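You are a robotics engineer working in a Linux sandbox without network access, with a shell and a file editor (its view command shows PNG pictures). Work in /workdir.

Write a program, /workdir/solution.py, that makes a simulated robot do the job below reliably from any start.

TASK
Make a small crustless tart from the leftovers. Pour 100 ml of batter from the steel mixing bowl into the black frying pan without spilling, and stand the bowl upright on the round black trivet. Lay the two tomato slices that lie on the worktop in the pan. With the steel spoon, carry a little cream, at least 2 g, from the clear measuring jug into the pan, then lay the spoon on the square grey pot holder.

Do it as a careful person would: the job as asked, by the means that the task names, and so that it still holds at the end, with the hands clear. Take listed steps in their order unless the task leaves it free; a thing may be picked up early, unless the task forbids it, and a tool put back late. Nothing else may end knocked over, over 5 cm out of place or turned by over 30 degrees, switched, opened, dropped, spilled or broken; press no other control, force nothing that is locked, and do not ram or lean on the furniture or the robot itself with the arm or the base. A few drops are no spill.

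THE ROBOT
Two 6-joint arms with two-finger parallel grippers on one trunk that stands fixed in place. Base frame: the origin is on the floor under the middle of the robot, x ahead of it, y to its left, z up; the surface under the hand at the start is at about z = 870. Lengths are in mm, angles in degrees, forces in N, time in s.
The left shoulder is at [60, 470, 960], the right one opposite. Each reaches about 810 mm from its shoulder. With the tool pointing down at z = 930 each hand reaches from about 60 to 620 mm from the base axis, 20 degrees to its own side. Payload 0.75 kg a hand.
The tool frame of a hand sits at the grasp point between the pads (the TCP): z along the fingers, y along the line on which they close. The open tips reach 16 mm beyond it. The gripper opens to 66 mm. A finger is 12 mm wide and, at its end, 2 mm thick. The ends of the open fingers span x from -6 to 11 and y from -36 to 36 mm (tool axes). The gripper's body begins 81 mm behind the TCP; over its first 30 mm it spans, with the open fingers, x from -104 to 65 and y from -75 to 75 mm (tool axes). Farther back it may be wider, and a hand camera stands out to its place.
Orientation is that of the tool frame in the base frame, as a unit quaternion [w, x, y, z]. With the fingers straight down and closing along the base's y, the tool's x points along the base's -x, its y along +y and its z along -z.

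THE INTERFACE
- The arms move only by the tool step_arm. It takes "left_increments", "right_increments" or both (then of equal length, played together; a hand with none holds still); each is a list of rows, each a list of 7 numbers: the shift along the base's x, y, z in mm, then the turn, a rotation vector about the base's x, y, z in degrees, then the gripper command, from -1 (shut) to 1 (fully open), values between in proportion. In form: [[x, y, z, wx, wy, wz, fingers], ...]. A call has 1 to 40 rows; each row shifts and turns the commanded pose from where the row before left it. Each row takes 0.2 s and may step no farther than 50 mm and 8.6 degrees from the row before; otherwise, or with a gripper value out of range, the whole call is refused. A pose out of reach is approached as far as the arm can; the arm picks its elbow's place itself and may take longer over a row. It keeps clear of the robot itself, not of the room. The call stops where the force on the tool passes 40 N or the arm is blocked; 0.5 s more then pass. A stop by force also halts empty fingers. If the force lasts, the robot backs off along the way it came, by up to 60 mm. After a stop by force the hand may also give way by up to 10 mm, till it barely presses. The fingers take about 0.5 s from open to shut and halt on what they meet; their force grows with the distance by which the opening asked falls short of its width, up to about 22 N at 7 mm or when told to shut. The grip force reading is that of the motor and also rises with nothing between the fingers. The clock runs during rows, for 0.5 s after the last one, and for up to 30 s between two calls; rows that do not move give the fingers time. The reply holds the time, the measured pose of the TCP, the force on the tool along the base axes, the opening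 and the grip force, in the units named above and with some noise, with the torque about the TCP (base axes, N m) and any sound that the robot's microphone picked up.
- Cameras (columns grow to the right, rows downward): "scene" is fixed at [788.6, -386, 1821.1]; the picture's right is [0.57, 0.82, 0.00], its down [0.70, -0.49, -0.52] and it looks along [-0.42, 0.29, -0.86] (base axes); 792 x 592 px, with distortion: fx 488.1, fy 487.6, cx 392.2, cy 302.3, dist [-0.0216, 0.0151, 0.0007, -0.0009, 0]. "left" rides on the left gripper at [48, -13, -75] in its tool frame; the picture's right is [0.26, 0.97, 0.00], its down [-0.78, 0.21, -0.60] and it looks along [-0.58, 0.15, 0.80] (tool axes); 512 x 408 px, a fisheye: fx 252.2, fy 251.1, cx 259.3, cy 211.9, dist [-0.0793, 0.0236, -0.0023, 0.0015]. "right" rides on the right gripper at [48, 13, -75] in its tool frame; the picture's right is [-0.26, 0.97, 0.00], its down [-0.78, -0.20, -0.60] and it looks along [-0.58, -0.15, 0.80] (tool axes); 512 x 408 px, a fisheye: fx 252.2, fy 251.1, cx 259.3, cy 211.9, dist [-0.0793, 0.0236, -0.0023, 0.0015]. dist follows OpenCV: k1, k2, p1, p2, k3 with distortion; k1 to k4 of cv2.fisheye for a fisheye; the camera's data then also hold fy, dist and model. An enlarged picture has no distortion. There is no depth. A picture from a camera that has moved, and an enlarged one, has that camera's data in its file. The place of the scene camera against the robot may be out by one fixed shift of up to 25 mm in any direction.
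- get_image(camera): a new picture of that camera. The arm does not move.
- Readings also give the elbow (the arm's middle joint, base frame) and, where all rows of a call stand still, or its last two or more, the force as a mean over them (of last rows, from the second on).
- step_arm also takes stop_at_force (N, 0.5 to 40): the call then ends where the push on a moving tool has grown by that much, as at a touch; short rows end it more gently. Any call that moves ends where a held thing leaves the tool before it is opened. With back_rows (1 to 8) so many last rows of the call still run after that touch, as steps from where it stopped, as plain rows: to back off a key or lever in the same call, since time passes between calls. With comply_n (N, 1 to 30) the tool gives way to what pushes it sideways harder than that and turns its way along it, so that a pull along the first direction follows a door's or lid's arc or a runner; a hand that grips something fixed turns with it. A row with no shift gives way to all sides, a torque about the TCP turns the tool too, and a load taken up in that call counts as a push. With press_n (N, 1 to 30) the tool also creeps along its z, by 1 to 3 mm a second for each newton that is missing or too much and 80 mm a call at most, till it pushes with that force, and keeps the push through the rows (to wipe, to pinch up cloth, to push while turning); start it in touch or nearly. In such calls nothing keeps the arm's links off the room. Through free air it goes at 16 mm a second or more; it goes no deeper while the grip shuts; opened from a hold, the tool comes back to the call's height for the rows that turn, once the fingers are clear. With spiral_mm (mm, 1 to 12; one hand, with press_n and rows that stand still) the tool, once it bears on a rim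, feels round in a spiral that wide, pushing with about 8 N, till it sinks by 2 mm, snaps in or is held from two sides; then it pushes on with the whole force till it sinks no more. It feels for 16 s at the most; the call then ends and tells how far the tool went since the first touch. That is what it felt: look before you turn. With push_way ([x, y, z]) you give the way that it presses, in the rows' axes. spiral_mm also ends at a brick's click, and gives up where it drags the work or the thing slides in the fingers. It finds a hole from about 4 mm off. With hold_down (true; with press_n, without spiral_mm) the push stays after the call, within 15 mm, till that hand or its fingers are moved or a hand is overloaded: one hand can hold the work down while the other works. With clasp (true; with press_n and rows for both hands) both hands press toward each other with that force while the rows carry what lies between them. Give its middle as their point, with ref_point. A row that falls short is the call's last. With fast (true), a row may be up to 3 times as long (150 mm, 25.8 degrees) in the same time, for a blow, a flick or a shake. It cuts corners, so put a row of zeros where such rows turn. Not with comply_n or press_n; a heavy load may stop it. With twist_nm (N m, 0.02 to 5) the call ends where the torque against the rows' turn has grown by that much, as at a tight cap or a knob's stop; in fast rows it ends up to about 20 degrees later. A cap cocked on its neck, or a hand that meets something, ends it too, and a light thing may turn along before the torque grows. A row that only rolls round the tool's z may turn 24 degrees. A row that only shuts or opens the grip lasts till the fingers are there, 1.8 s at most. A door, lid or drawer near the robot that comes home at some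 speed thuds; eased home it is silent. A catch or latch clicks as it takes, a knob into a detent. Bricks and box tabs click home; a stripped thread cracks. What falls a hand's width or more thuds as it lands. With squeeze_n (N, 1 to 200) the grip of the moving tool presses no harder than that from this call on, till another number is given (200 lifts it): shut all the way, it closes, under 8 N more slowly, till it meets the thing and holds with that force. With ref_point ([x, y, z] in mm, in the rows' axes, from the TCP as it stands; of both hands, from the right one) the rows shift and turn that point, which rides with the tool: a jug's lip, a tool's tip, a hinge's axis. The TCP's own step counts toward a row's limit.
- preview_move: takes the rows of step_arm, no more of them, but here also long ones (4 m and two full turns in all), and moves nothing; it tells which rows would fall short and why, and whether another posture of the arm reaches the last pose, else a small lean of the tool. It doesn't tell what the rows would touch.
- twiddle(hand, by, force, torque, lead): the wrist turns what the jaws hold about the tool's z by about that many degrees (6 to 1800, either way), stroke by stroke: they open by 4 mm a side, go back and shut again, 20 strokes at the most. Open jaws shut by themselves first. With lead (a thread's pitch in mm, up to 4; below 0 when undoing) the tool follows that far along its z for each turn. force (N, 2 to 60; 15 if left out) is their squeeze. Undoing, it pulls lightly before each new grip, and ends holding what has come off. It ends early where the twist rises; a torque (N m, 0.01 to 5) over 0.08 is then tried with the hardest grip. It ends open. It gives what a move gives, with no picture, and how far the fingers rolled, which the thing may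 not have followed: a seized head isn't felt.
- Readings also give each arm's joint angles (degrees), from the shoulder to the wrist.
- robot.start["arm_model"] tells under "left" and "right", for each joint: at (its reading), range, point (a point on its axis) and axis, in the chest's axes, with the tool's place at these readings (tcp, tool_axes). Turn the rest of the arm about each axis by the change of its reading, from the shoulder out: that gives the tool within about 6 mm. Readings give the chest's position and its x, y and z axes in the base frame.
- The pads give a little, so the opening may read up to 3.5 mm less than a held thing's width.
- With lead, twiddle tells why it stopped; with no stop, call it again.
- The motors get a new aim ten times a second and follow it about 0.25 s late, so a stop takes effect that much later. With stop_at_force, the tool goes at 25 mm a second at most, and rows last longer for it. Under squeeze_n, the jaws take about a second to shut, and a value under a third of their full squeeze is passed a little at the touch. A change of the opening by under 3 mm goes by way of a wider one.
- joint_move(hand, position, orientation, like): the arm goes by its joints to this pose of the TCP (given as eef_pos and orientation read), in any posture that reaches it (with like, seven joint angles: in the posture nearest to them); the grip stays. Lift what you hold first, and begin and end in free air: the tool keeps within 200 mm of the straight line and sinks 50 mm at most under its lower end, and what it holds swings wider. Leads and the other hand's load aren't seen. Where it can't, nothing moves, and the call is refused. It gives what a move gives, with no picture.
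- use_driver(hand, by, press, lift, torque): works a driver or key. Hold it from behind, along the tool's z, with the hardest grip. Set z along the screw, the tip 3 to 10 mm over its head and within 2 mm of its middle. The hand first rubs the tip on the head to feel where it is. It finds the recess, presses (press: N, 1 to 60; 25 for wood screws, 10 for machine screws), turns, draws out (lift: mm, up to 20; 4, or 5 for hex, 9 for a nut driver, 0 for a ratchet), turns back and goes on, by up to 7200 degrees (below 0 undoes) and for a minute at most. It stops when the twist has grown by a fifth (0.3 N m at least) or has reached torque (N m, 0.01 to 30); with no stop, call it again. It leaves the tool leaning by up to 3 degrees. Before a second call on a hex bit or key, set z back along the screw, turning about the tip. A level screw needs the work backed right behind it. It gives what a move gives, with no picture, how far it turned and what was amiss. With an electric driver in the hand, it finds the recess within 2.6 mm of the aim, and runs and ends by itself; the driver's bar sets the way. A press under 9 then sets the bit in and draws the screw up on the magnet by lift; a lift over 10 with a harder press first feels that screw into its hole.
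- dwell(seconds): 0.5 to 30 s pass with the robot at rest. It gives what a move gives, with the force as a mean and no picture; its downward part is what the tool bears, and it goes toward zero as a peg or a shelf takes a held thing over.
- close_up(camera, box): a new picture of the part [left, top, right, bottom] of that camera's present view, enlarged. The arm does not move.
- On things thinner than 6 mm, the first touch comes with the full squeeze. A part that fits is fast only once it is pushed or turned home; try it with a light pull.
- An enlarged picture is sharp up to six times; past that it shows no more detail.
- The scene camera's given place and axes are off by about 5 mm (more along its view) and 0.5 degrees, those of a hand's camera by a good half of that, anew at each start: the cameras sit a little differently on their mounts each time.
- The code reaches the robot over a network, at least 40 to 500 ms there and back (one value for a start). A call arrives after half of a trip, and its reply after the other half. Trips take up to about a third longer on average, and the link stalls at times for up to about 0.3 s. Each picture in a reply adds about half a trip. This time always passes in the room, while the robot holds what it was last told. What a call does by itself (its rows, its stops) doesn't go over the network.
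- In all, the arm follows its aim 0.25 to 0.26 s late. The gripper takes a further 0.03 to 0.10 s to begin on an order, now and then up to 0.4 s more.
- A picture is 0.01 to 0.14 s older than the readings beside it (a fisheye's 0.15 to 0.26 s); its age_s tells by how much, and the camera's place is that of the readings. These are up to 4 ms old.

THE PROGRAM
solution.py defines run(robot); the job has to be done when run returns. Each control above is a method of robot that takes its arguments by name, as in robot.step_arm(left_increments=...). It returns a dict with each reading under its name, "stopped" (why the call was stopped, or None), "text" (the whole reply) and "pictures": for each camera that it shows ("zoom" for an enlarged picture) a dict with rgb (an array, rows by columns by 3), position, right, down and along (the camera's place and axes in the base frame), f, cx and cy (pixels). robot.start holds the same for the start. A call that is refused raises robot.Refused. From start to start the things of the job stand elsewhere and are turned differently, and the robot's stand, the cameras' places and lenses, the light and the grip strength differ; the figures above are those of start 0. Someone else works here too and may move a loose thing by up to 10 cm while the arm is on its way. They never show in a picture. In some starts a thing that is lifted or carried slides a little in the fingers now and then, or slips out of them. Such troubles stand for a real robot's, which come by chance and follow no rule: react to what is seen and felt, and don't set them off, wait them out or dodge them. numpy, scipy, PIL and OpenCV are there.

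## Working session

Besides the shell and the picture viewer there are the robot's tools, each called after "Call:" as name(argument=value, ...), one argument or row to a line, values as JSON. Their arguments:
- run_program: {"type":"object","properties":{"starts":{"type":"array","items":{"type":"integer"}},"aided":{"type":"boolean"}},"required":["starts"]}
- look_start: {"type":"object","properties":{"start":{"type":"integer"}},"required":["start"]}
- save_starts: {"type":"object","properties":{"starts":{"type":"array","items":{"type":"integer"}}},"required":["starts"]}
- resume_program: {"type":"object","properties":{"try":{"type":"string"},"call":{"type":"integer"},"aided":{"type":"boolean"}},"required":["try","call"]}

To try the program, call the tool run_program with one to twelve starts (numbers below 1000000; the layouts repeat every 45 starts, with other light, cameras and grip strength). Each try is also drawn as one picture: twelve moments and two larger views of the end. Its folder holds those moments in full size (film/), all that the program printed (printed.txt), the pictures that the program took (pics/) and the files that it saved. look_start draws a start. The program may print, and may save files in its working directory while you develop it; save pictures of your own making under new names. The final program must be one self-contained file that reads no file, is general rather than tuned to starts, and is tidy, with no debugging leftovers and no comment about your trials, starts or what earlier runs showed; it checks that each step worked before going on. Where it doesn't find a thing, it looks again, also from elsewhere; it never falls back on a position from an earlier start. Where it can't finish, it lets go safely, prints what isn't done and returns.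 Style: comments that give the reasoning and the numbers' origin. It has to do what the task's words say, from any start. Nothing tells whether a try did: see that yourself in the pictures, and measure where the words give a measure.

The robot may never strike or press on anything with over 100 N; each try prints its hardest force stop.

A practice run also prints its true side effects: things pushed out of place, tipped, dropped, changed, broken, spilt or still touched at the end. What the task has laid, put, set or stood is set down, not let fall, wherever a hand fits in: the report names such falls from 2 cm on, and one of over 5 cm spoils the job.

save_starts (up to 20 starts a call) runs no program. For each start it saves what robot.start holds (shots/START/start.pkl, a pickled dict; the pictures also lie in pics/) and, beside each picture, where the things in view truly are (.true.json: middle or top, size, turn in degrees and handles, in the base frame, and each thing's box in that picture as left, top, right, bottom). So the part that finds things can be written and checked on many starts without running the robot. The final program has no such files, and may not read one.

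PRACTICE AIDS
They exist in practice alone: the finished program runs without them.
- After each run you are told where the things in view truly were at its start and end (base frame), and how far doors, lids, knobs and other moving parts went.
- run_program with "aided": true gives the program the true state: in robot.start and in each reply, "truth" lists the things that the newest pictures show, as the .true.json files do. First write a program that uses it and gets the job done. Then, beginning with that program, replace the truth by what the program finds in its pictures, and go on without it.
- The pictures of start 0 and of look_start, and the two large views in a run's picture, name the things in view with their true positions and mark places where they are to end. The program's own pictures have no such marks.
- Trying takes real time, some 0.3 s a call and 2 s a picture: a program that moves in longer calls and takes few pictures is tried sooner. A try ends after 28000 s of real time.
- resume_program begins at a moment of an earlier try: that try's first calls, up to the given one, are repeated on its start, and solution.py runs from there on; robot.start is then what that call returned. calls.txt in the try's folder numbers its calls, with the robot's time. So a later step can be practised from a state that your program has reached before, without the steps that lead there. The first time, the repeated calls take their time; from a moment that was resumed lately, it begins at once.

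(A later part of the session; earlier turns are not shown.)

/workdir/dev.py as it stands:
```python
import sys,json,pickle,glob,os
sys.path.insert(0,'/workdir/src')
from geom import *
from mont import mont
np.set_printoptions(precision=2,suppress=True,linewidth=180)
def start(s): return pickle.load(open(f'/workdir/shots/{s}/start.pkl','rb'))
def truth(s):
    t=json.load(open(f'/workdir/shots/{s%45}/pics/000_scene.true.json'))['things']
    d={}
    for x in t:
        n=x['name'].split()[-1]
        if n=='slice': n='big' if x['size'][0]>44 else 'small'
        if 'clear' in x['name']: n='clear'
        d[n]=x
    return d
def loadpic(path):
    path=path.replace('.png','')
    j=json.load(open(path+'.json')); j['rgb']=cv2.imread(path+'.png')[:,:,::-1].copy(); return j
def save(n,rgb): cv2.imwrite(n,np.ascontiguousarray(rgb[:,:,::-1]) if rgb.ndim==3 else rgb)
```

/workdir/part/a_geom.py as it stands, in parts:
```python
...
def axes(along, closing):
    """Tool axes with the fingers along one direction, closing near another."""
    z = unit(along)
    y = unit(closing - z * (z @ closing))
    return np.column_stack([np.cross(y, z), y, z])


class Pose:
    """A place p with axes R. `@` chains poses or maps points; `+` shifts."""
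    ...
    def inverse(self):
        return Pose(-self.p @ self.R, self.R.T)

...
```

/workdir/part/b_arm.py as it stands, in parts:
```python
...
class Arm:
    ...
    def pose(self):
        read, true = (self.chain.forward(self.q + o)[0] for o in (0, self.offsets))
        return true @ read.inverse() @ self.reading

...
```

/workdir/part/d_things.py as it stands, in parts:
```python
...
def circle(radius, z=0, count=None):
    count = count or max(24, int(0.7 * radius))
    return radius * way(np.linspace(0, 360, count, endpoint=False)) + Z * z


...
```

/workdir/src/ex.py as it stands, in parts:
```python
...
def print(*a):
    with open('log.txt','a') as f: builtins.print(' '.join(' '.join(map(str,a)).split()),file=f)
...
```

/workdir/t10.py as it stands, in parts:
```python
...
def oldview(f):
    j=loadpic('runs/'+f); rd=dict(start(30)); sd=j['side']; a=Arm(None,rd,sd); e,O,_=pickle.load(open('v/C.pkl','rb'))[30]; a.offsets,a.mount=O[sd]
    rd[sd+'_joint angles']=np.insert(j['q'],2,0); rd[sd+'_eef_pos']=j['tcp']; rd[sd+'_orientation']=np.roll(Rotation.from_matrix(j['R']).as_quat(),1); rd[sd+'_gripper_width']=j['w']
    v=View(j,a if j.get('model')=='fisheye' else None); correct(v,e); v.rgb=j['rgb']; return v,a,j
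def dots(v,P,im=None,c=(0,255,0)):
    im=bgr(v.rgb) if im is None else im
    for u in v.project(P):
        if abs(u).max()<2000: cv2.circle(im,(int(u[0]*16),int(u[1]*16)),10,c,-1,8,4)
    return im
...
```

```bash
cd /workdir; cat part/e_calib.py dv/rec.py dv/survey.py d2.py t2.py t10.py
```

```text
def correct(view, scene_error):
    """Puts the view's camera where it truly is; returns that pose's slopes."""
    arm = view.arm
    if arm is None:
        view.camera = view.given.stepped(scene_error)
        return np.eye(6)
    tool, slopes = arm.chain.forward(view.q + arm.offsets)
    tool = tool @ arm.chain.forward(view.q)[0].inverse() @ view.tool
    view.camera = tool @ (view.tool.inverse() @ view.given).stepped(arm.mount)
    slopes[:3] += np.radians(np.cross(slopes[3:].T, view.camera.p - tool.p)).T
    return np.hstack([slopes, np.kron(np.eye(2), tool.R)])


def calibrate(views, arms, items, scene_error, jit=(0.5, 0.1), place=50, reaches=(32, 32, 24, 16, 12, 8, 6, 4, 3, 3)):
    spread = np.concatenate([[15] * 3 + [0.5] * 3]
                            + [[1, 0.6, 0.6, 3, 1.5, 2] + [2] * 3 + [0.3] * 3] * len(arms)
                            + [[place, place]] * len(items) + [np.repeat(jit, 3)] * len(views))
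    state = np.zeros(len(spread))
    first_item = 6 + 12 * len(arms); first_view = first_item + 2 * len(items)
    found_at = [item.pose for item in items]
    for reach in reaches:
        rows, misses, tags = [], [], []
        for v, view in enumerate(views):
            slopes = np.zeros((6, len(state)))
            own = correct(view, scene_error)
            at = 6 + 12 * arms.index(view.arm) if view.arm else 0
            slopes[:, at:at + own.shape[1]] = own
            at = first_view + 6 * v
            slopes[:, at:at + 6] = np.eye(6)
            view.camera = view.camera.stepped(state[at:at + 6])
            for i, item in enumerate(items):
                points, miss, gain = view.trace(*item.silhouette(view, item.pose), item.contrast, reach if view.arm else min(reach, 4))
                row = -np.hstack([gain, np.radians(np.cross(points - view.camera.p, gain))]) @ slopes
                row[:, first_item + 2 * i:first_item + 2 * i + 2] = gain[:, :2]
                rows.append(row); misses.append(miss); tags += [(v, i)] * len(miss)
        A, miss = np.vstack(rows), np.concatenate(misses)
        change, noise = np.zeros_like(state), reach / 4
        for _ in range(10):
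            weight = 1 / (noise ** 2 + (miss - A @ change) ** 2)
            change = np.linalg.solve((A.T * weight) @ A + np.diag(spread ** -2.0), (A.T * weight) @ miss - state / spread ** 2)
        state += change
        scene_error[:] = state[:6]
        for a, arm in enumerate(arms):
            arm.offsets, arm.mount = state[6 + 12 * a:18 + 12 * a].reshape(2, 6).copy()
        for i, item in enumerate(items):
            item.pose = found_at[i] + np.r_[state[first_item + 2 * i:first_item + 2 * i + 2], 0]
    return miss - A @ change, np.array(tags), state[first_view:].reshape(-1, 6)


# ---- development recorder
import pickle as _pk, time as _tm, builtins as _bi, traceback as _tb
np.set_printoptions(precision=1, suppress=True, linewidth=200)
def log(*a):
    with open('log.txt', 'a') as f: _bi.print(' '.join(' '.join(map(str, a)).split()), file=f)
def TT(r):
    d = {}
    for x in r.get('truth', []):
        n = x['name'].split()[-1]
        if n == 'slice': n = 'big' if x['size'][0] > 44 else 'small'
        if 'clear' in x['name']: n = 'clear'
        d[n] = x
    return d
class Rec:
    def __init__(s, robot):
        s._r = robot; s.start = robot.start; s.Refused = robot.Refused; s.n = 0; s._keep('start', {}, robot.start); s.t0 = _tm.process_time()
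    def _keep(s, name, kw, r):
        r = dict(r)
        if r.get('pictures'):
            r['pictures'] = {k: {**p, 'rgb': cv2.imencode('.png', p['rgb'], [cv2.IMWRITE_PNG_COMPRESSION, 1])[1]} for k, p in r['pictures'].items()}
        with open('rec.pkl', 'ab') as f: _pk.dump((name, kw, r), f)
    def __getattr__(s, name):
        def call(**kw):
            cpu = _tm.process_time() - s.t0
            r = getattr(s._r, name)(**kw); s.n += 1; s._keep(name, copy.deepcopy(kw), r)
            who = '/'.join(f.name for f in _tb.extract_stack()[:-1] if f.name not in ('<module>', 'run', 'send', 'follow', 'main', '_run_module_as_main', '_run_code', 'run_path', '_run_module_code'))[-50:]
            sides = [k for k in ('left', 'right') if k + '_increments' in kw or kw.get('hand') == k]
            txt = ' '.join(f"{k[0]} n{len(kw.get(k+'_increments', []))} {np.array(r[k+'_eef_pos'])} F{np.array(r[k+'_contact_force']).round().astype(int)} w{r[k+'_gripper_width']} q{np.delete(r[k+'_joint angles'], 2).round().astype(int)}" for k in sides)
            log(f"#{s.n} t{r.get('time')} {who} {txt or (name, kw)} {r.get('stopped') or ''}", f'cpu{cpu:.1f}' if cpu > 1 else '', [(k, v) for k, v in r.items() if k not in ('stopped', 'text', 'time', 'chest position', 'chest axes', 'truth', 'pictures', 'taken') and 'allow' not in k and not k.startswith(('left_', 'right_'))] or '')
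            s.t0 = _tm.process_time()
            return r
        return call
_run = run
def run(robot):
    _run(Rec(robot))

POSES=[(45,400,1130,15,0,0),(45,560,1090,25,0,60),(45,540,1090,20,0,-60),(70,430,1120,15,-30,-30),(40,330,1200,35,0,0),(20,420,1120,10,30,30),(15,280,1130,0,0,0),
       (25,350,1090,10,0,-30),(60,400,1060,5,0,0),(30,520,1100,20,15,70),(42,600,1060,30,0,0)]
def run(robot):
    rd=dict(robot.start); A={s:Arm(robot,rd,s) for s in ('right','left')}
    park=lambda a:a.swing(a.polar(90,250,1120,10))
    for a in A.values(): park(a)
    robot.get_image(camera='scene')
    for a in A.values():
        a.fingers=-0.9
        for k,p in enumerate(POSES):
            if k==7: a.fingers=1.
            a.swing(a.polar(*p)); a.send([np.zeros(6)]); robot.get_image(camera=a.side)
        if a.side=='right':
            FL=axes(spin(-Y*7.5)@X,-Z); a.fingers=-0.9
            a.swing(a.polar(70,400,1150,30))
            for p,h,t in (((180,20,1105),40,15),((380,-230,1080),82,15),((420,-60,1060),82,28),((380,-200,1080),82,48)):
                a.swing(Pose(p,spin(Z*h)@spin(Y*t)@FL),(75,-55,-155) if h==40 else tuple(a.q[3:])); a.send([np.zeros(6)]); robot.get_image(camera=a.side)
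            a.swing(a.polar(70,400,1150,30))
        else:
            a.swing(Pose((340,120,1070),spin(Z*40)@spin(-Y*25)@DOWN)); a.send([np.zeros(6)]); robot.get_image(camera=a.side)
        park(a)
    robot.get_image(camera='scene')
import pickle,glob,json,os,sys,time
import numpy as np, cv2
from mont import mont
np.set_printoptions(precision=1,suppress=True,linewidth=200)
for _f in sorted(glob.glob('/workdir/part/*.py')): exec(compile(open(_f).read(),_f,'exec'))
def start(s): return pickle.load(open(f'/workdir/shots/{s}/start.pkl','rb'))
def TT(t):
    d={}
    for x in t:
        n=x['name'].split()[-1]
        if n=='slice': n='big' if x['size'][0]>44 else 'small'
        if 'clear' in x['name']: n='clear'
        d[n]=x
    return d
def places(T):
    o={}
    for k,x in T.items():
        if k not in ('bowl','pan','trivet','big','small','spoon','jug','holder'): continue
        c=np.array(x['centre'][:2]); w=way(x['yaw'])[:2]
        if k=='pan': c=c-88*w
        if k=='jug': c=c-15*w
        if k=='holder': c=c-13.5*np.array([-w[1],w[0]])
        o[k]=np.r_[c,x['yaw']]
    return o
def truth(s): return places(TT(json.load(open(f'/workdir/shots/{s%45}/pics/000_scene.true.json'))['things']))
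def rec(d):
    out=[]
    with open(f'/workdir/runs/{d}/rec.pkl','rb') as f:
        while True:
            try: out.append(pickle.load(f))
            except EOFError: return out
def dec(p): return {**p,'rgb':cv2.imdecode(p['rgb'],1)}
def pics(d):
    """list of (call no, camera, picture, readings)"""
    rd={}; o=[]
    for i,(n,kw,r) in enumerate(rec(d)):
        rd={**rd,**r}
        if n in('get_image','close_up'): o.append((i,kw['camera'],dec(list(r['pictures'].values())[0]),rd))
    return o
def bgr(im): return np.ascontiguousarray(im[:,:,::-1])
from d2 import *
def setup(s,use=None):
    P=pics(f'041_start{s}'); rd=dict(P[0][3]); A={k:Arm(None,rd,k) for k in('right','left')}; V=[]
    for i,c,p,r in P[:28]:
        rd.update(r); V.append(View(p,A.get(c))); V[-1].rgb=p['rgb']
    return V,A
def fake(V,s):
    T=truth(s); I=things(); v=V[0]
    g=np.stack(np.meshgrid(np.arange(-50,50,2),np.arange(-50,50,2),[0]),-1).reshape(-1,1,3)
    sc=sum(sample(v.tones,v.project(g+np.r_[T[k][:2],874]+np.r_[circle(19),circle(10)]))[...,2].mean(1) for k in('big','small')); sh=g[sc.argmax(),0]
    for k,t in I.items(): t.pose=Pose(np.r_[T[k][:2],870]+sh,spin(Z*T[k][2]))
    return I,T
def draw(v,I):
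    im=bgr(v.rgb)
    for t in I.values():
        if t.pose is None: continue
        for u in v.project(t.silhouette(v,t.pose)[0]):
            if abs(u).max()<2000: cv2.circle(im,(int(u[0]*16),int(u[1]*16)),12,(0,255,0),-1,8,4)
    return im
SS=[0,2,12,14,19,23,30,36,40,8,24]
if __name__=='__main__':
  for s in SS:
    V,A=setup(s); I,T=fake(V,s); e=np.zeros(6); U=[V[k] for k in (0,2,3,5,8,10,11,17,18,20,23,25,26)]; t0=time.time()
    m,tags,jit=calibrate(U,list(A.values()),list(I.values()),e)
    print(s,round(time.time()-t0,1),len(m),np.median(abs(m)).round(2),'scene',e,*[f'\n   {k} {a.offsets} {a.mount}' for k,a in A.items()],'\n  ',*[f'{k}{t.pose.p[:2]-T[k][:2]}' for k,t in I.items()])
    if s==19: mont([draw(v,I) for v in U[1:]],'v/a.png',4,0.95)
def ready(s):
    e,O,Pl=pickle.load(open('v/C.pkl','rb'))[s]; V,A=setup(s)
    for k,a in A.items(): a.offsets,a.mount=O[k]
    for v in V: correct(v,e)
    T=truth(s); sh=Pl['jug'][:2]-T['jug'][:2]
    return V,{k:Pose(Pl[k] if k in Pl else np.r_[t[:2]+sh,870],spin(Z*t[2])) for k,t in T.items()}
def plan(v,pose,hx,hy,z,step=.5):
    g=np.stack(np.meshgrid(np.arange(-hx,hx,step),np.arange(hy,-hy,-step),[z]),-1)[:,:,0]
    return bgr(sample(v.rgb,v.project(pose@g)))
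from t2 import *
from dev import loadpic
np.set_printoptions(precision=2); ims=[]
def oldview(f):
    j=loadpic('runs/'+f); rd=dict(start(30)); sd=j['side']; a=Arm(None,rd,sd); e,O,_=pickle.load(open('v/C.pkl','rb'))[30]; a.offsets,a.mount=O[sd]
    rd[sd+'_joint angles']=np.insert(j['q'],2,0); rd[sd+'_eef_pos']=j['tcp']; rd[sd+'_orientation']=np.roll(Rotation.from_matrix(j['R']).as_quat(),1); rd[sd+'_gripper_width']=j['w']
    v=View(j,a if j.get('model')=='fisheye' else None); correct(v,e); v.rgb=j['rgb']; return v,a,j
def dots(v,P,im=None,c=(0,255,0)):
    im=bgr(v.rgb) if im is None else im
    for u in v.project(P):
        if abs(u).max()<2000: cv2.circle(im,(int(u[0]*16),int(u[1]*16)),10,c,-1,8,4)
    return im
if __name__=='__main__':
  for k in range(1,8):
    v,a,j=oldview(f'009_start30/r{k}'); l=np.radians(17); z=-Z*np.cos(l)-X*np.sin(l); g=Pose(Z*105+X*104+z*30,axes(z,-X)); t0=time.time()
    p,ml,st,on,P=gauge_batter(v,things()['bowl'],a.pose@g.inverse(),60); print(k,round(ml,2),round(np.pi*(64.5**3-ml**3)/3210,1),st,np.array(on),'tilt',np.degrees(p.z[:2]),j['truth']['bowl']['tilt'],p@[0,0,52.5],j['truth']['bowl']['centre'],round(time.time()-t0,1)); ims.append(dots(v,P[::2]))
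  mont(ims[:6],'v/a.png',3)
```

```bash
cd /workdir; cat exp/bowl.py exp/sp.py exp/e17.py exp/e18.py; ls src; ls runs | tail -60 | tr '\n' ' '
```

```text
lean=np.radians(17); DEPTH=30
def gpose(base,out,Tt=np.eye(3)):
    z=-Z*np.cos(lean)-out*np.sin(lean); return base+Tt@(Z*105+out*104+z*DEPTH),Tt@aim(z,-out)
def take(R,b,out):
    p,G=gpose(b,out); z=G[:,2]
    to(R,p-z*110,G); to(R,p-z*60,G,1); to(R,p,G,2,v=10)
    R.grip(20); R.grip(0); show(R,'bowl')
    R.go(R.cp+Z*90,v=6); show(R,'bowl')
def put(R,b,out):
    p,G=gpose(b,out); z=G[:,2]
    to(R,p+Z*60,G,v=15,w=4); to(R,p+Z*5,G,1,v=5); to(R,p-Z*5,G,v=2); show(R,'bowl')
    R.grip(20); R.grip(50); R.go(R.cp-z*110,v=12); show(R,'bowl')
def weigh(R,name,sc):
    s=np.array([415,-630,888.]); put(R,s,unit([-1,.2,0]))
    to(R,[330,-600,1080],turn(Y,15)@DOWN); R.grip(66,2); v=R.pic(name+'v'); R.zoom(name,v,np.array([294,-630,888.]),50,'right')
    R.zoom(name+'s',sc,s+Z*80,125)
    take(R,np.r_[T(R.r)['bowl']['centre'][:2],888],unit([-1,.2,0]))
def pourpose(pan,th):
    rad=unit(pan-[60,-470,0]); d=turn(Z,-80)@-rad; out=turn(Z,90)@d
    Tt=turn(np.cross(Z,d),th); lip=pan-d*20+Z*(975+100*max(0,1-(th/70)**1.5))
    return gpose(lip-Tt@(d*104+Z*105),out,Tt)
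G=turn(Y,-40)@DOWN
TIP=np.array([117.,0,-5])
FLAT=aim(turn(Y,-7.5)@X,-Z); HOLD=np.array([-132.,0,-15])
def frame(head,pitch,roll=0): return turn(Z,head)@turn(Y,pitch)@turn(X,roll)
def rsp(tip,Q): return np.array(tip,float)+Q@(HOLD-TIP),Q@FLAT
def jugpose(J,u,al,lean=15):
    side=np.cross(Z,u)
    Gj=turn(u,lean)@aim(-Z+0.05*u,-u); g=J-u*58+Z*(1015-18)
    piv=J+u*52+Z*870; Q=turn(side,al)
    return piv+Q@(g-piv),Q@Gj
def pickspoon(L,t):
    z=G[:,2]; L.g=-0.1
    s=t['spoon']; tip=np.array([s['centre'][0]+25+4,s['centre'][1]+2,870.])
    to(L,tip-z*16+Z*100-X*50,G,v=35,w=8)
    to(L,tip-z*16+Z*45,G,v=8); to(L,tip-z*16+Z*20,G,v=5)
    e=order(L,tip-z*16,G)[0]-L.p; L.go(L.cp+[e[0],e[1],-18],v=4); touch(L)
    L.grip(0); show(L,'spoon')
    for d,v in ((-Z*2,4),(-X*30,6),(-X*30,6),(-X*50,10),(Z*50,10),(Z*50,10),(Z*110,15)):
        L.go(L.cp+d,v=v)
    show(L,'spoon')

def slice_(robot,A,name,t,pan,sc):
    c=np.r_[t[name]['centre'][:2],870.]; sh=A.chain.shoulder; hd=np.degrees(np.arctan2(*(c-sh)[1::-1]))
    Q=turn(Z,hd)@turn(Y,-15)@DOWN; z=Q[:,2]; A.g=1
    to(A,c-z*16+Z*120,Q,v=35,w=8); to(A,c-z*16+Z*50,Q,1); A.pic(name+'0'); to(A,c-z*16+Z*20,Q,1,v=5); A.pic(name+'1')
    e=order(A,c-z*16,Q)[0]-A.p; A.go(A.cp+[e[0],e[1],-15],v=4); touch(A); A.pic(name+'2')
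    A.grip(0,squeeze_n=8); A.pic(name+'3'); A.go(A.cp+Z*100,v=10); show(A,name); A.pic(name+'4')
    d=unit((pan-sh)*[1,1,0]); Q=turn(Z,np.degrees(np.arctan2(d[1],d[0])))@turn(Y,-30)@DOWN; z=Q[:,2]; c=pan-d*45+Z*878
    to(A,c-z*16+Z*90,Q); to(A,c-z*16+Z*12,Q,1,v=8); show(A,name); A.pic(name+'5'); A.grip(60,squeeze_n=200); show(A,name); A.go(A.cp+Z*100,v=15); A.pic(name+'6'); show(A,name)
def run(robot):
    L,R=Arm(robot,'left'),Arm(robot,'right')
    t=T(robot.start); sc=View(robot.start['pictures']['scene']); pan=np.array([490,-30,0.])
    slice_(robot,R,'big',t,pan,sc); to(R,[300,-200,1150],DOWN)
    slice_(robot,L,'small',t,pan,sc); to(L,[300,150,1100],DOWN)
    pickspoon(L,t)
    H=np.array([340,120,1080.]); Q=frame(40,15); ax=(Q@FLAT)[:,2]
    R.grip(43); R.q=np.array([79,5,115,70,-45,-145.]); p,M=order(R,H+Q@HOLD-ax*90,Q@FLAT); q,_=R.chain.solve(p,M,R.q); print(q)
    x,y,z,w=Rot.from_matrix(M).as_quat()
    r=robot.joint_move(hand='right',position=list(p),orientation=[w,x,y,z],like=list(np.insert(q,2,0))); R.read(r); R.cp=p; R.cR=M; print(r['text'])
    R.go(R.cp); R.go(R.cp)
    to(L,H,Q@G,1); show(L,'spoon'); L.pic('hl'); R.pic('h0')
    to(R,H+Q@HOLD-ax*50-Z*35,Q@FLAT); R.pic('h1'); to(R,H+Q@HOLD-ax*50+Z*35,Q@FLAT); R.pic('h2')
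    to(R,H+Q@HOLD-ax*50,Q@FLAT,2); R.pic('h3')
    R.go(R.cp+ax*50,v=8); e=order(R,H+Q@HOLD,Q@FLAT)[0]-R.p; R.go(R.cp+e); R.pic('h4'); R.zoom('hs',sc,H-X*80,140)
    R.grip(0); assert R.w>1; L.grip(40); L.go(L.cp-(Q@G)[:,2]*70); show(R,'spoon'); R.pic('h5'); L.pic('h6')
def run(robot):
    L,R=Arm(robot,'left'),Arm(robot,'right'); sc=L.pic('sc','scene'); pan=np.array([490,-30,0.])
    R.cp=R.p-[.7,-.9,-10.8]; R.cR=from_rotvec([1.1,-.5,.3])@R.R; L.cp=L.p-[.3,1.4,1.5]
    J0=np.array([440,231,0.]); hd=82; u=-turn(Z,hd)@X; J=pan+[-12,266,0]; LEAN=30; TURN=55
    W=lambda *w:[order(R,*rsp(J+u*d+Z*z,frame(hd,p))) for d,z,p in w]
    R.go(R.cp-Z*20-R.R[:,2]*120); R.path(W((230,1040,12)),v=25,w=5); show(R,'spoon'); R.pic('r0')
    def jp(f,al,up=0):
        p,Q=jugpose(J0+(J-J0)*f,turn(Z,TURN*(1-f))@u,al,LEAN); return p+Z*up,Q
    p,Gj=jp(0,0); z=Gj[:,2]; L.g=.5
    to(L,p-z*100,Gj); L.pic('j0'); to(L,p-z*50,Gj,2); L.pic('j1'); L.go(L.cp+z*50,v=8); L.go(L.cp+order(L,p,Gj)[0]-L.p)
    L.grip(12); L.grip(0); show(L,'jug'); L.pic('j2')
    to(L,*jp(0,0,25),v=5); show(L,'jug')
    L.path([order(L,*jp(f,0,25)) for f in np.linspace(0,1,8)[1:]],v=8,w=4); show(L,'jug')
    to(L,*jp(1,0,0),v=4); show(L,'jug')
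    L.path([order(L,*jp(1,a)) for a in np.linspace(0,49,11)[1:]],v=6,w=2); show(L,'jug'); L.pic('j3'); R.pic('r1'); R.zoom('js',sc,J+u*120+Z*950,160)
    for k in range(2):
        R.path(W((190,1000,12),(90,985,15),(35,958,19),(30,922,25)),v=15,w=3); show(R,'spoon'); L.pic(f'a{k}')
        R.path(W((45,982,12),(80,992,12),(190,992,12)),v=20,w=6); show(R,'spoon'); L.pic(f'b{k}'); R.zoom(f'c{k}',sc,J+u*190+Z*950,130)
        R.path(W((220,950,20),(225,905,35),(230,900,48)),v=15,w=5); robot.dwell(seconds=2); show(R,'spoon'); R.zoom(f'd{k}',sc,J+u*190+Z*900,130)
        R.path(W((220,980,20)),v=25,w=7)
    R.path(W((230,1040,12)))
    L.path([order(L,*jp(1,a)) for a in np.linspace(49,0,11)[1:]],v=6,w=2); show(L,'jug')
    to(L,*jp(1,0,25),v=5); L.path([order(L,*jp(f,0,25)) for f in np.linspace(1,0,8)[1:]],v=8,w=4); to(L,*jp(0,0,-8),v=4); show(L,'jug')
    L.grip(12); L.grip(40); L.go(L.cp-L.R[:,2]*90,v=10); show(L,'jug')
    H=np.array([340,120,1060.]); Q=frame(40,15); z=(Q@G)[:,2]
    to(L,H-z*80,Q@G); to(R,H+Q@HOLD-(Q@FLAT)[:,2]*120,Q@FLAT); to(R,H+Q@HOLD,Q@FLAT,1); show(R,'spoon')
    to(L,H-z*40,Q@G,1); L.pic('e0'); L.go(L.cp+z*40,v=8); L.grip(0); R.grip(43); R.go(R.cp-R.R[:,2]*70); show(L,'spoon')
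    c=np.array([370,448,882.]); Q=frame(0,0); p=c+Q@X*18+Z*20
    to(L,[260,200,1090],Q@G); to(L,p+Z*200,Q@G); L.pic('e1'); to(L,p+Z*25,Q@G,1); show(L,'spoon'); L.go(L.cp-Z*15,v=4); touch(L); show(L,'spoon'); L.grip(12); L.grip(30); L.go(L.cp+Z*150,v=15); show(L,'spoon'); L.pic('e2'); L.zoom('e3',sc,c,130)
ex.py
geom.py
kin.py
004_start0 005_start0 005_start12 005_start30 006_start30 007_start30 008_start30 009_start30 010_start30 011_start30 012_start30 013_start30 014_start30 015_start30 016_start30 017_start30 018_start30 019_start30 020_start30 021_start30 022_start30 023_start30 024_start30 025_start30 026_start30 027_start30 028_start30 029_start30 030_start30 031_start30 032_start30 033_start30 034_start30 035_start30 036_start30 037_start30 038_start30 039_start30 040_start30 041_start0 041_start12 041_start14 041_start19 041_start2 041_start23 041_start24 041_start3 041_start30 041_start36 041_start40 041_start8 
```

View /workdir/v/a.png

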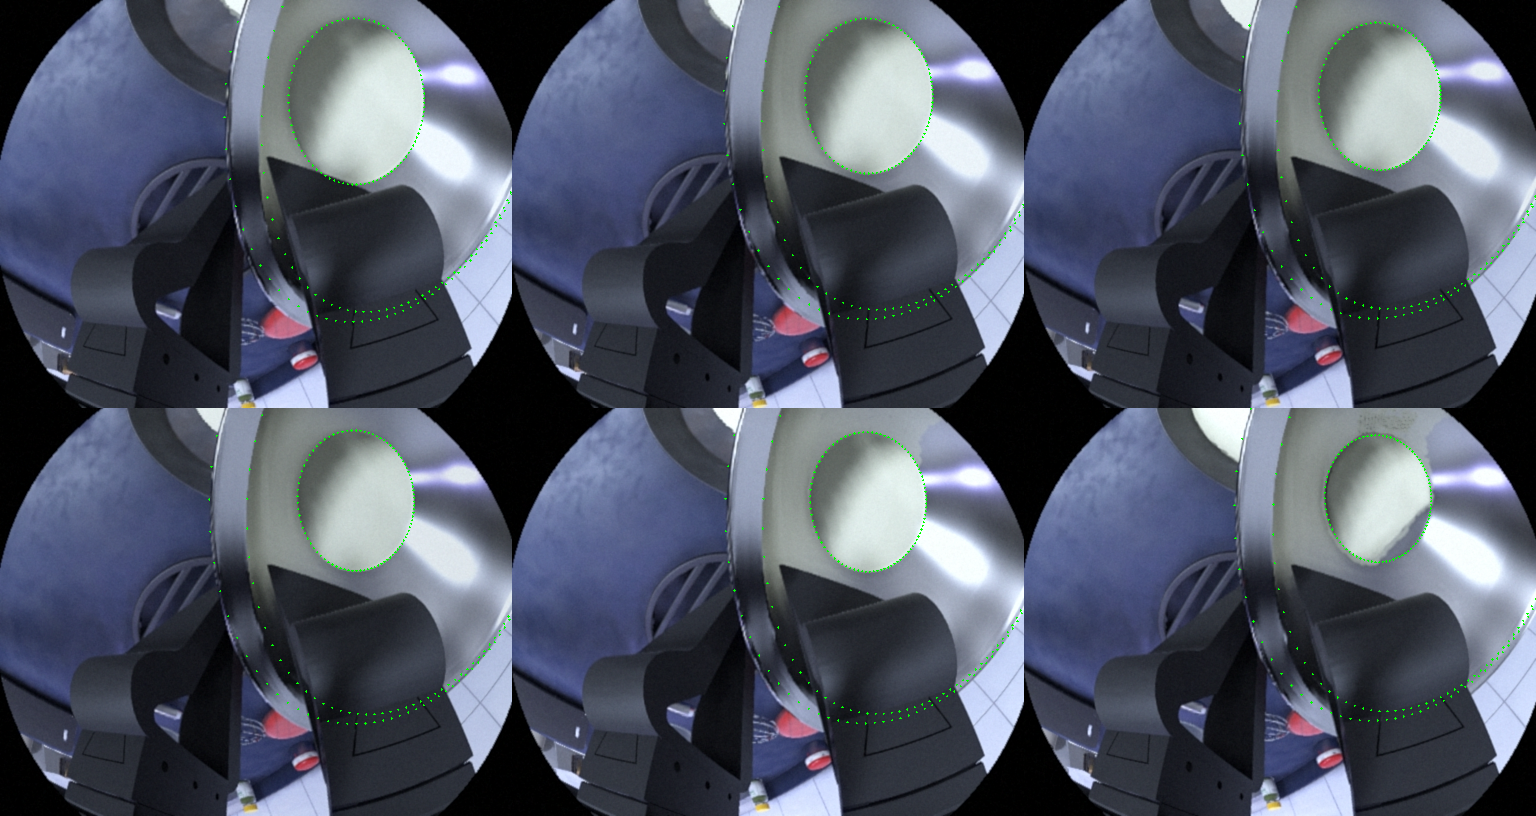

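View /workdir/start0/pics/000_scene.png

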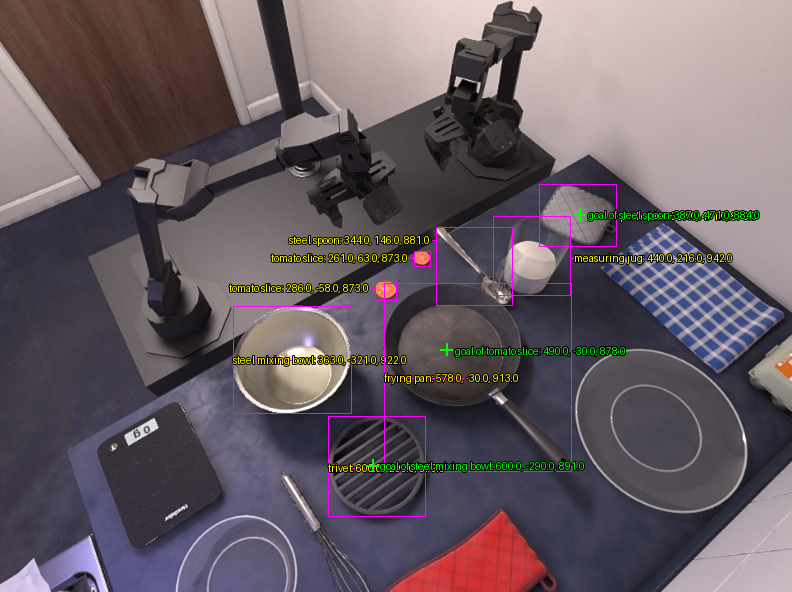

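```bash
cd /workdir; cat src/ex.py | head -120; ls runs/009_start30 runs/040_start30; cat exp/e6.py
```

```text
from kin import *
import pickle,time,json
np.set_printoptions(precision=1,suppress=True,linewidth=200)
KNOWN=('stopped','text','time','chest position','chest axes','truth','pictures')
def T(r):
    d={}
    for x in r.get('truth',[]):
        n=x['name'].split()[-1]
        if n=='slice': n='big' if x['size'][0]>44 else 'small'
        if 'clear' in x['name']: n='clear'
        d[n]=x
    return d
def aim(z,ydir):
    z=unit(z); y=unit(ydir-z*(z@ydir)); return np.array([np.cross(y,z),y,z]).T
class Arm:
    def __init__(s,robot,side):
        s.robot=robot; s.side=side
        st=robot.start
        s.chain=Chain(MODEL,side)
        if side+'_eef_pos' not in st: st=robot.dwell(seconds=0.5)
        s.read(st); s.cp=s.p.copy(); s.cR=s.R.copy(); s.g=1. if s.w>60 else -1.
    def read(s,r):
        k=s.side+'_'; s.r=r
        s.p=np.array(r[k+'eef_pos']); s.R=from_quat(r[k+'orientation']); s.F=np.array(r[k+'contact_force']); s.M=np.array(r[k+'moment'])
        s.w=r[k+'gripper_width']; s.ff=r[k+'finger_force']; s.q=np.delete(r[k+'joint angles'],2)
    def rows(s,poses,v=25,w=5):
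        rows=[]
        for p,R in poses:
            p=np.array(p,float); d=p-s.cp; rv=rotvec(R@s.cR.T)
            n=int(max(1,np.ceil(np.linalg.norm(d)/v-1e-6),np.ceil(np.linalg.norm(rv)/w-1e-6)))
            rows+=[[*(d/n),*(rv/n),s.g]]*n; s.cp=p; s.cR=R
        return rows
    def send(s,rows,tag='',**kw):
        for i in range(0,len(rows),40):
            r=s.robot.step_arm(**{s.side+'_increments':[[float(x) for x in a] for a in rows[i:i+40]]},**kw); s.read(r)
            if r['stopped']: break
        print(f"{s.side[0]} {tag} t={r['time']} p",s.p,'err',s.p-s.cp,rotvec(s.R@s.cR.T),'F',s.F,'w',s.w,s.ff,'q',s.q.round(),r['stopped'] or '',[(k,v) for k,v in r.items() if k not in KNOWN and 'allow' not in k and not k.startswith(('left_','right_'))] or '')
        if r['stopped'] or np.linalg.norm(s.p-s.cp)>35: s.cp=s.p.copy(); s.cR=s.R.copy(); print('RESYNC')
        return r
    def go(s,p,R=None,v=25,w=5,tag='',**kw):
        return s.send(s.rows([(p,s.cR if R is None else R)],v,w),tag,**kw)
    def path(s,poses,v=25,w=5,tag='',**kw): return s.send(s.rows(poses,v,w),tag,**kw)
    def grip(s,mm,n=1,**kw):
        s.g=float(np.clip(mm/33-1,-1,1)); return s.send([[0,0,0,0,0,0,s.g]]*n,'grip',**kw)
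    def pic(s,name,cam=None):
        r=s.robot.get_image(camera=cam or s.side); p=list(r['pictures'].values())[0]
        keep(name,p,s,r); return View(p)
    def zoom(s,name,view,P,half,cam='scene'):
        uv=view.project(P); h=half*view.f[0]/np.linalg.norm(P-view.p); H,W=view.rgb.shape[:2]
        box=[max(0,uv[0]-h*1.33),max(0,uv[1]-h),min(W,uv[0]+h*1.33),min(H,uv[1]+h)]
        r=s.robot.close_up(camera=cam,box=[int(b) for b in box]); p=r['pictures']['zoom']; keep(name,p,s,r); return View(p)
def keep(name,p,arm,r):
    cv2.imwrite(name+'.png',p['rgb'][:,:,::-1])
    d={k:(v.tolist() if hasattr(v,'tolist') else v) for k,v in p.items() if k!='rgb'}
    d.update(q=arm.q.tolist(),tcp=arm.p.tolist(),R=arm.R.tolist(),side=arm.side,w=arm.w,truth=T(r))
    json.dump(d,open(name+'.json','w'))
import builtins
def print(*a):
    with open('log.txt','a') as f: builtins.print(' '.join(' '.join(map(str,a)).split()),file=f)
OFF={'right':np.array([-1.54,-1.0,0.61,5.13,-1.58,0.23]),'left':np.array([-0.37,-0.25,0.01,0.64,0.57,-0.93])}
def real(a):
    q,_=a.chain.solve(a.p,a.R,a.q); return a.chain.forward(q+OFF[a.side])[:2]
def order(a,p,R):
    q,e=a.chain.solve(np.array(p,float),R,a.q)
    if e>8: raise RuntimeError(f'UNREACH {p} {e} {q}')
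    return a.chain.forward(q-OFF[a.side])[:2]
def to(a,p,R,fix=0,**kw):
    P,Q=order(a,p,R); r=a.go(P,Q,**kw)
    for i in range(fix):
        if np.linalg.norm(P-a.p)<2: break
        r=a.go(a.cp+(P-a.p),Q@a.R.T@a.cR,tag='fix')
    return r
def show(a,k):
    t=T(a.r).get(k); print('   ',k,t and (t['centre'],t['yaw'],t['tilt'],t['foot_top_z']),'real',real(a)[0])
MODEL={'arm_model': {'left': {'at': [59.52, 9.69, 0.0, 61.49, 0.0, 109.48, 59.41], 'range': [[-175.0, 175.0], [-104.0, 70.0], [0.0, 0.0], [2.0, 178.0], [-175.0, 175.0], [-105.0, 126.0], [-175.0, 175.0]], 'point': [[60.0, 470.0, -48.0], [60.0, 470.0, 0.0], [60.0, 470.0, 0.0], [115.4, 375.9, 285.7], [211.4, 212.7, 350.2], [259.4, 131.1, 382.4], [258.8, 132.2, 277.7]], 'axis': [[0.0, 0.0, -1.0], [0.8618, 0.5072, 0.0], [0.0, 0.0, 0.0], [0.8618, 0.5072, 0.0], [-0.4801, 0.8158, -0.3225], [0.8619, 0.5072, 0.0], [0.0059, -0.0101, 0.9999]], 'slides': [False, False, False, False, False, False, False], 'tcp': [258.3, 133.2, 182.7], 'tool_axes': [[-1.0, 0.0011, 0.0052], [0.0012, 0.9999, 0.0101], [-0.0051, 0.0101, -0.9999]]}, 'right': {'at': [60.05, 17.88, 0.0, 49.67, -0.07, 113.13, 59.84], 'range': [[-175.0, 175.0], [-104.0, 70.0], [0.0, 0.0], [2.0, 178.0], [-175.0, 175.0], [-105.0, 126.0], [-175.0, 175.0]], 'point': [[60.0, -470.0, -48.1], [60.0, -470.0, 0.0], [60.0, -470.0, 0.0], [134.3, -341.1, 267.2], [226.6, -180.9, 343.6], [272.7, -100.8, 381.8], [272.2, -102.0, 277.0]], 'axis': [[0.0, 0.0, 1.0], [-0.8665, 0.4992, 0.0], [0.0, 0.0, 0.0], [-0.8665, 0.4992, 0.0], [0.4614, 0.8008, 0.3818], [-0.8662, 0.4996, -0.0012], [-0.005, -0.011, -0.9999]], 'slides': [False, False, False, False, False, False, False], 'tcp': [271.8, -103.0, 182.0], 'tool_axes': [[-1.0, -0.0023, 0.0042], [-0.0024, 0.9999, -0.0109], [-0.0042, -0.011, -0.9999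]]}}, 'chest position': [-0.2, -0.1, 960.0]}
def touch(a,n=12):
    for i in range(n):
        z=a.p[2]; a.go(a.cp-Z*3,tag='dn')
        if z-a.p[2]<0.7 and a.p[2]-a.cp[2]>7: break
    a.go(np.r_[a.cp[:2],a.p[2]-1],tag='relax')
runs/009_start30:
calls.txt
film
film.png
h1.json
h1.png
h2.json
h2.png
h3.json
h3.png
h4.json
h4.png
h5.json
h5.png
h6.json
h6.png
h7.json
h7.png
log.txt
p1.json
p1.png
p2.json
p2.png
p3.json
p3.png
p4.json
p4.png
p5.json
p5.png
p6.json
p6.png
p7.json
p7.png
pics
printed.txt
r1.json
r1.png
r2.json
r2.png
r3.json
r3.png
r4.json
r4.png
r5.json
r5.png
r6.json
r6.png
r7.json
r7.png
s0.json
s0.png
solution.py
w0.json
w0.png
w0s.json
w0s.png
w0v.json
w0v.png
w1.json
w1.png
w1s.json
w1s.png
w1v.json
w1v.png
w2.json
w2.png
w2s.json
w2s.png
w2v.json
w2v.png
w3.json
w3.png
w3s.json
w3s.png
w3v.json
w3v.png
w4.json
w4.png
w4s.json
w4s.png
w4v.json
w4v.png
w5.json
w5.png
w5s.json
w5s.png
w5v.json
w5v.png
w6.json
w6.png
w6s.json
w6s.png
w6v.json
w6v.png
w7.json
w7.png
w7s.json
w7s.png
w7v.json
w7v.png

runs/040_start30:
a0.json
a0.png
a1.json
a1.png
b0.json
b0.png
b1.json
b1.png
c0.json
c0.png
c1.json
c1.png
calls.txt
d0.json
d0.png
d1.json
d1.png
e0.json
e0.png
e1.json
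e1.png
e2.json
e2.png
e3.json
e3.png
film
film.png
j0.json
j0.png
j1.json
j1.png
j2.json
j2.png
j3.json
j3.png
js.json
js.png
log.txt
pics
printed.txt
r0.json
r0.png
r1.json
r1.png
sc.json
sc.png
solution.py
def run(robot):
    L,R=Arm(robot,'left'),Arm(robot,'right')
    t=T(robot.start); sc=View(robot.start['pictures']['scene'])
    R.go([330,-100,1060],aim(Y-0.5*Z,-X),v=35,w=8)
    G=turn(Y,-40)@DOWN; z=G[:,2]; tip=np.array([290,147,870.])
    L.g=0.1
    to(L,tip-z*16+Z*100,G,v=35,w=8); to(L,tip-z*16+Z*35,G,2); L.pic('g0')
    L.go(L.cp-Z*22,v=5); touch(L); L.pic('g1'); show(L,'spoon')
    L.grip(0); show(L,'spoon'); L.pic('g2'); L.zoom('s2',sc,tip+X*70,110)
    L.go(L.cp+Z*20,v=4); show(L,'spoon')
    L.go(L.cp-X*80,v=6); show(L,'spoon')
    L.go(L.cp+Z*170,v=15); show(L,'spoon'); L.grip(0,2); L.pic('g3')
    v=R.pic('r3'); R.zoom('rz3',v,np.array(T(L.r)['spoon']['centre']),140,'right')
```

```bash
cd /workdir; cat > t11.py <<'E'
from t10 import *
v,a,j=oldview('009_start30/r2'); print(j['truth']['bowl'],j['w'],a.pose.p,a.pose.R)
l=np.radians(17); z=-Z*np.cos(l)-X*np.sin(l); g=Pose(Z*105+X*104+z*30,axes(z,-X))
p=a.pose@g.inverse(); print(p.p,p.z,p@[0,0,52.5])
im=dots(v,p@circle(110.4,104.6,180)); im=dots(v,p@circle(102,104.6,180),im,(0,0,255)); im=dots(v,p@circle(61.3,17,60),im,(255,0,255))
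cv2.imwrite('v/a.png',cv2.resize(im,None,fx=2,fy=2,interpolation=cv2.INTER_CUBIC))
E
python t11.py
```

```text
{'name': 'steel mixing bowl', 'centre': [583.0, -99.0, 1026.0], 'size': [220.0, 217.0, 105.0], 'yaw': 84.0, 'tilt': 2, 'foot_top_z': [969.0, 1082.0]} 11.5 [ 539.85 -178.65 1041.93] [[-0.83  0.54  0.16]
 [ 0.56  0.79  0.23]
 [-0.01  0.28 -0.96]]
[ 593.45 -100.65  964.89] [-0.    0.01  1.  ] [ 593.42 -100.14 1017.38]
```

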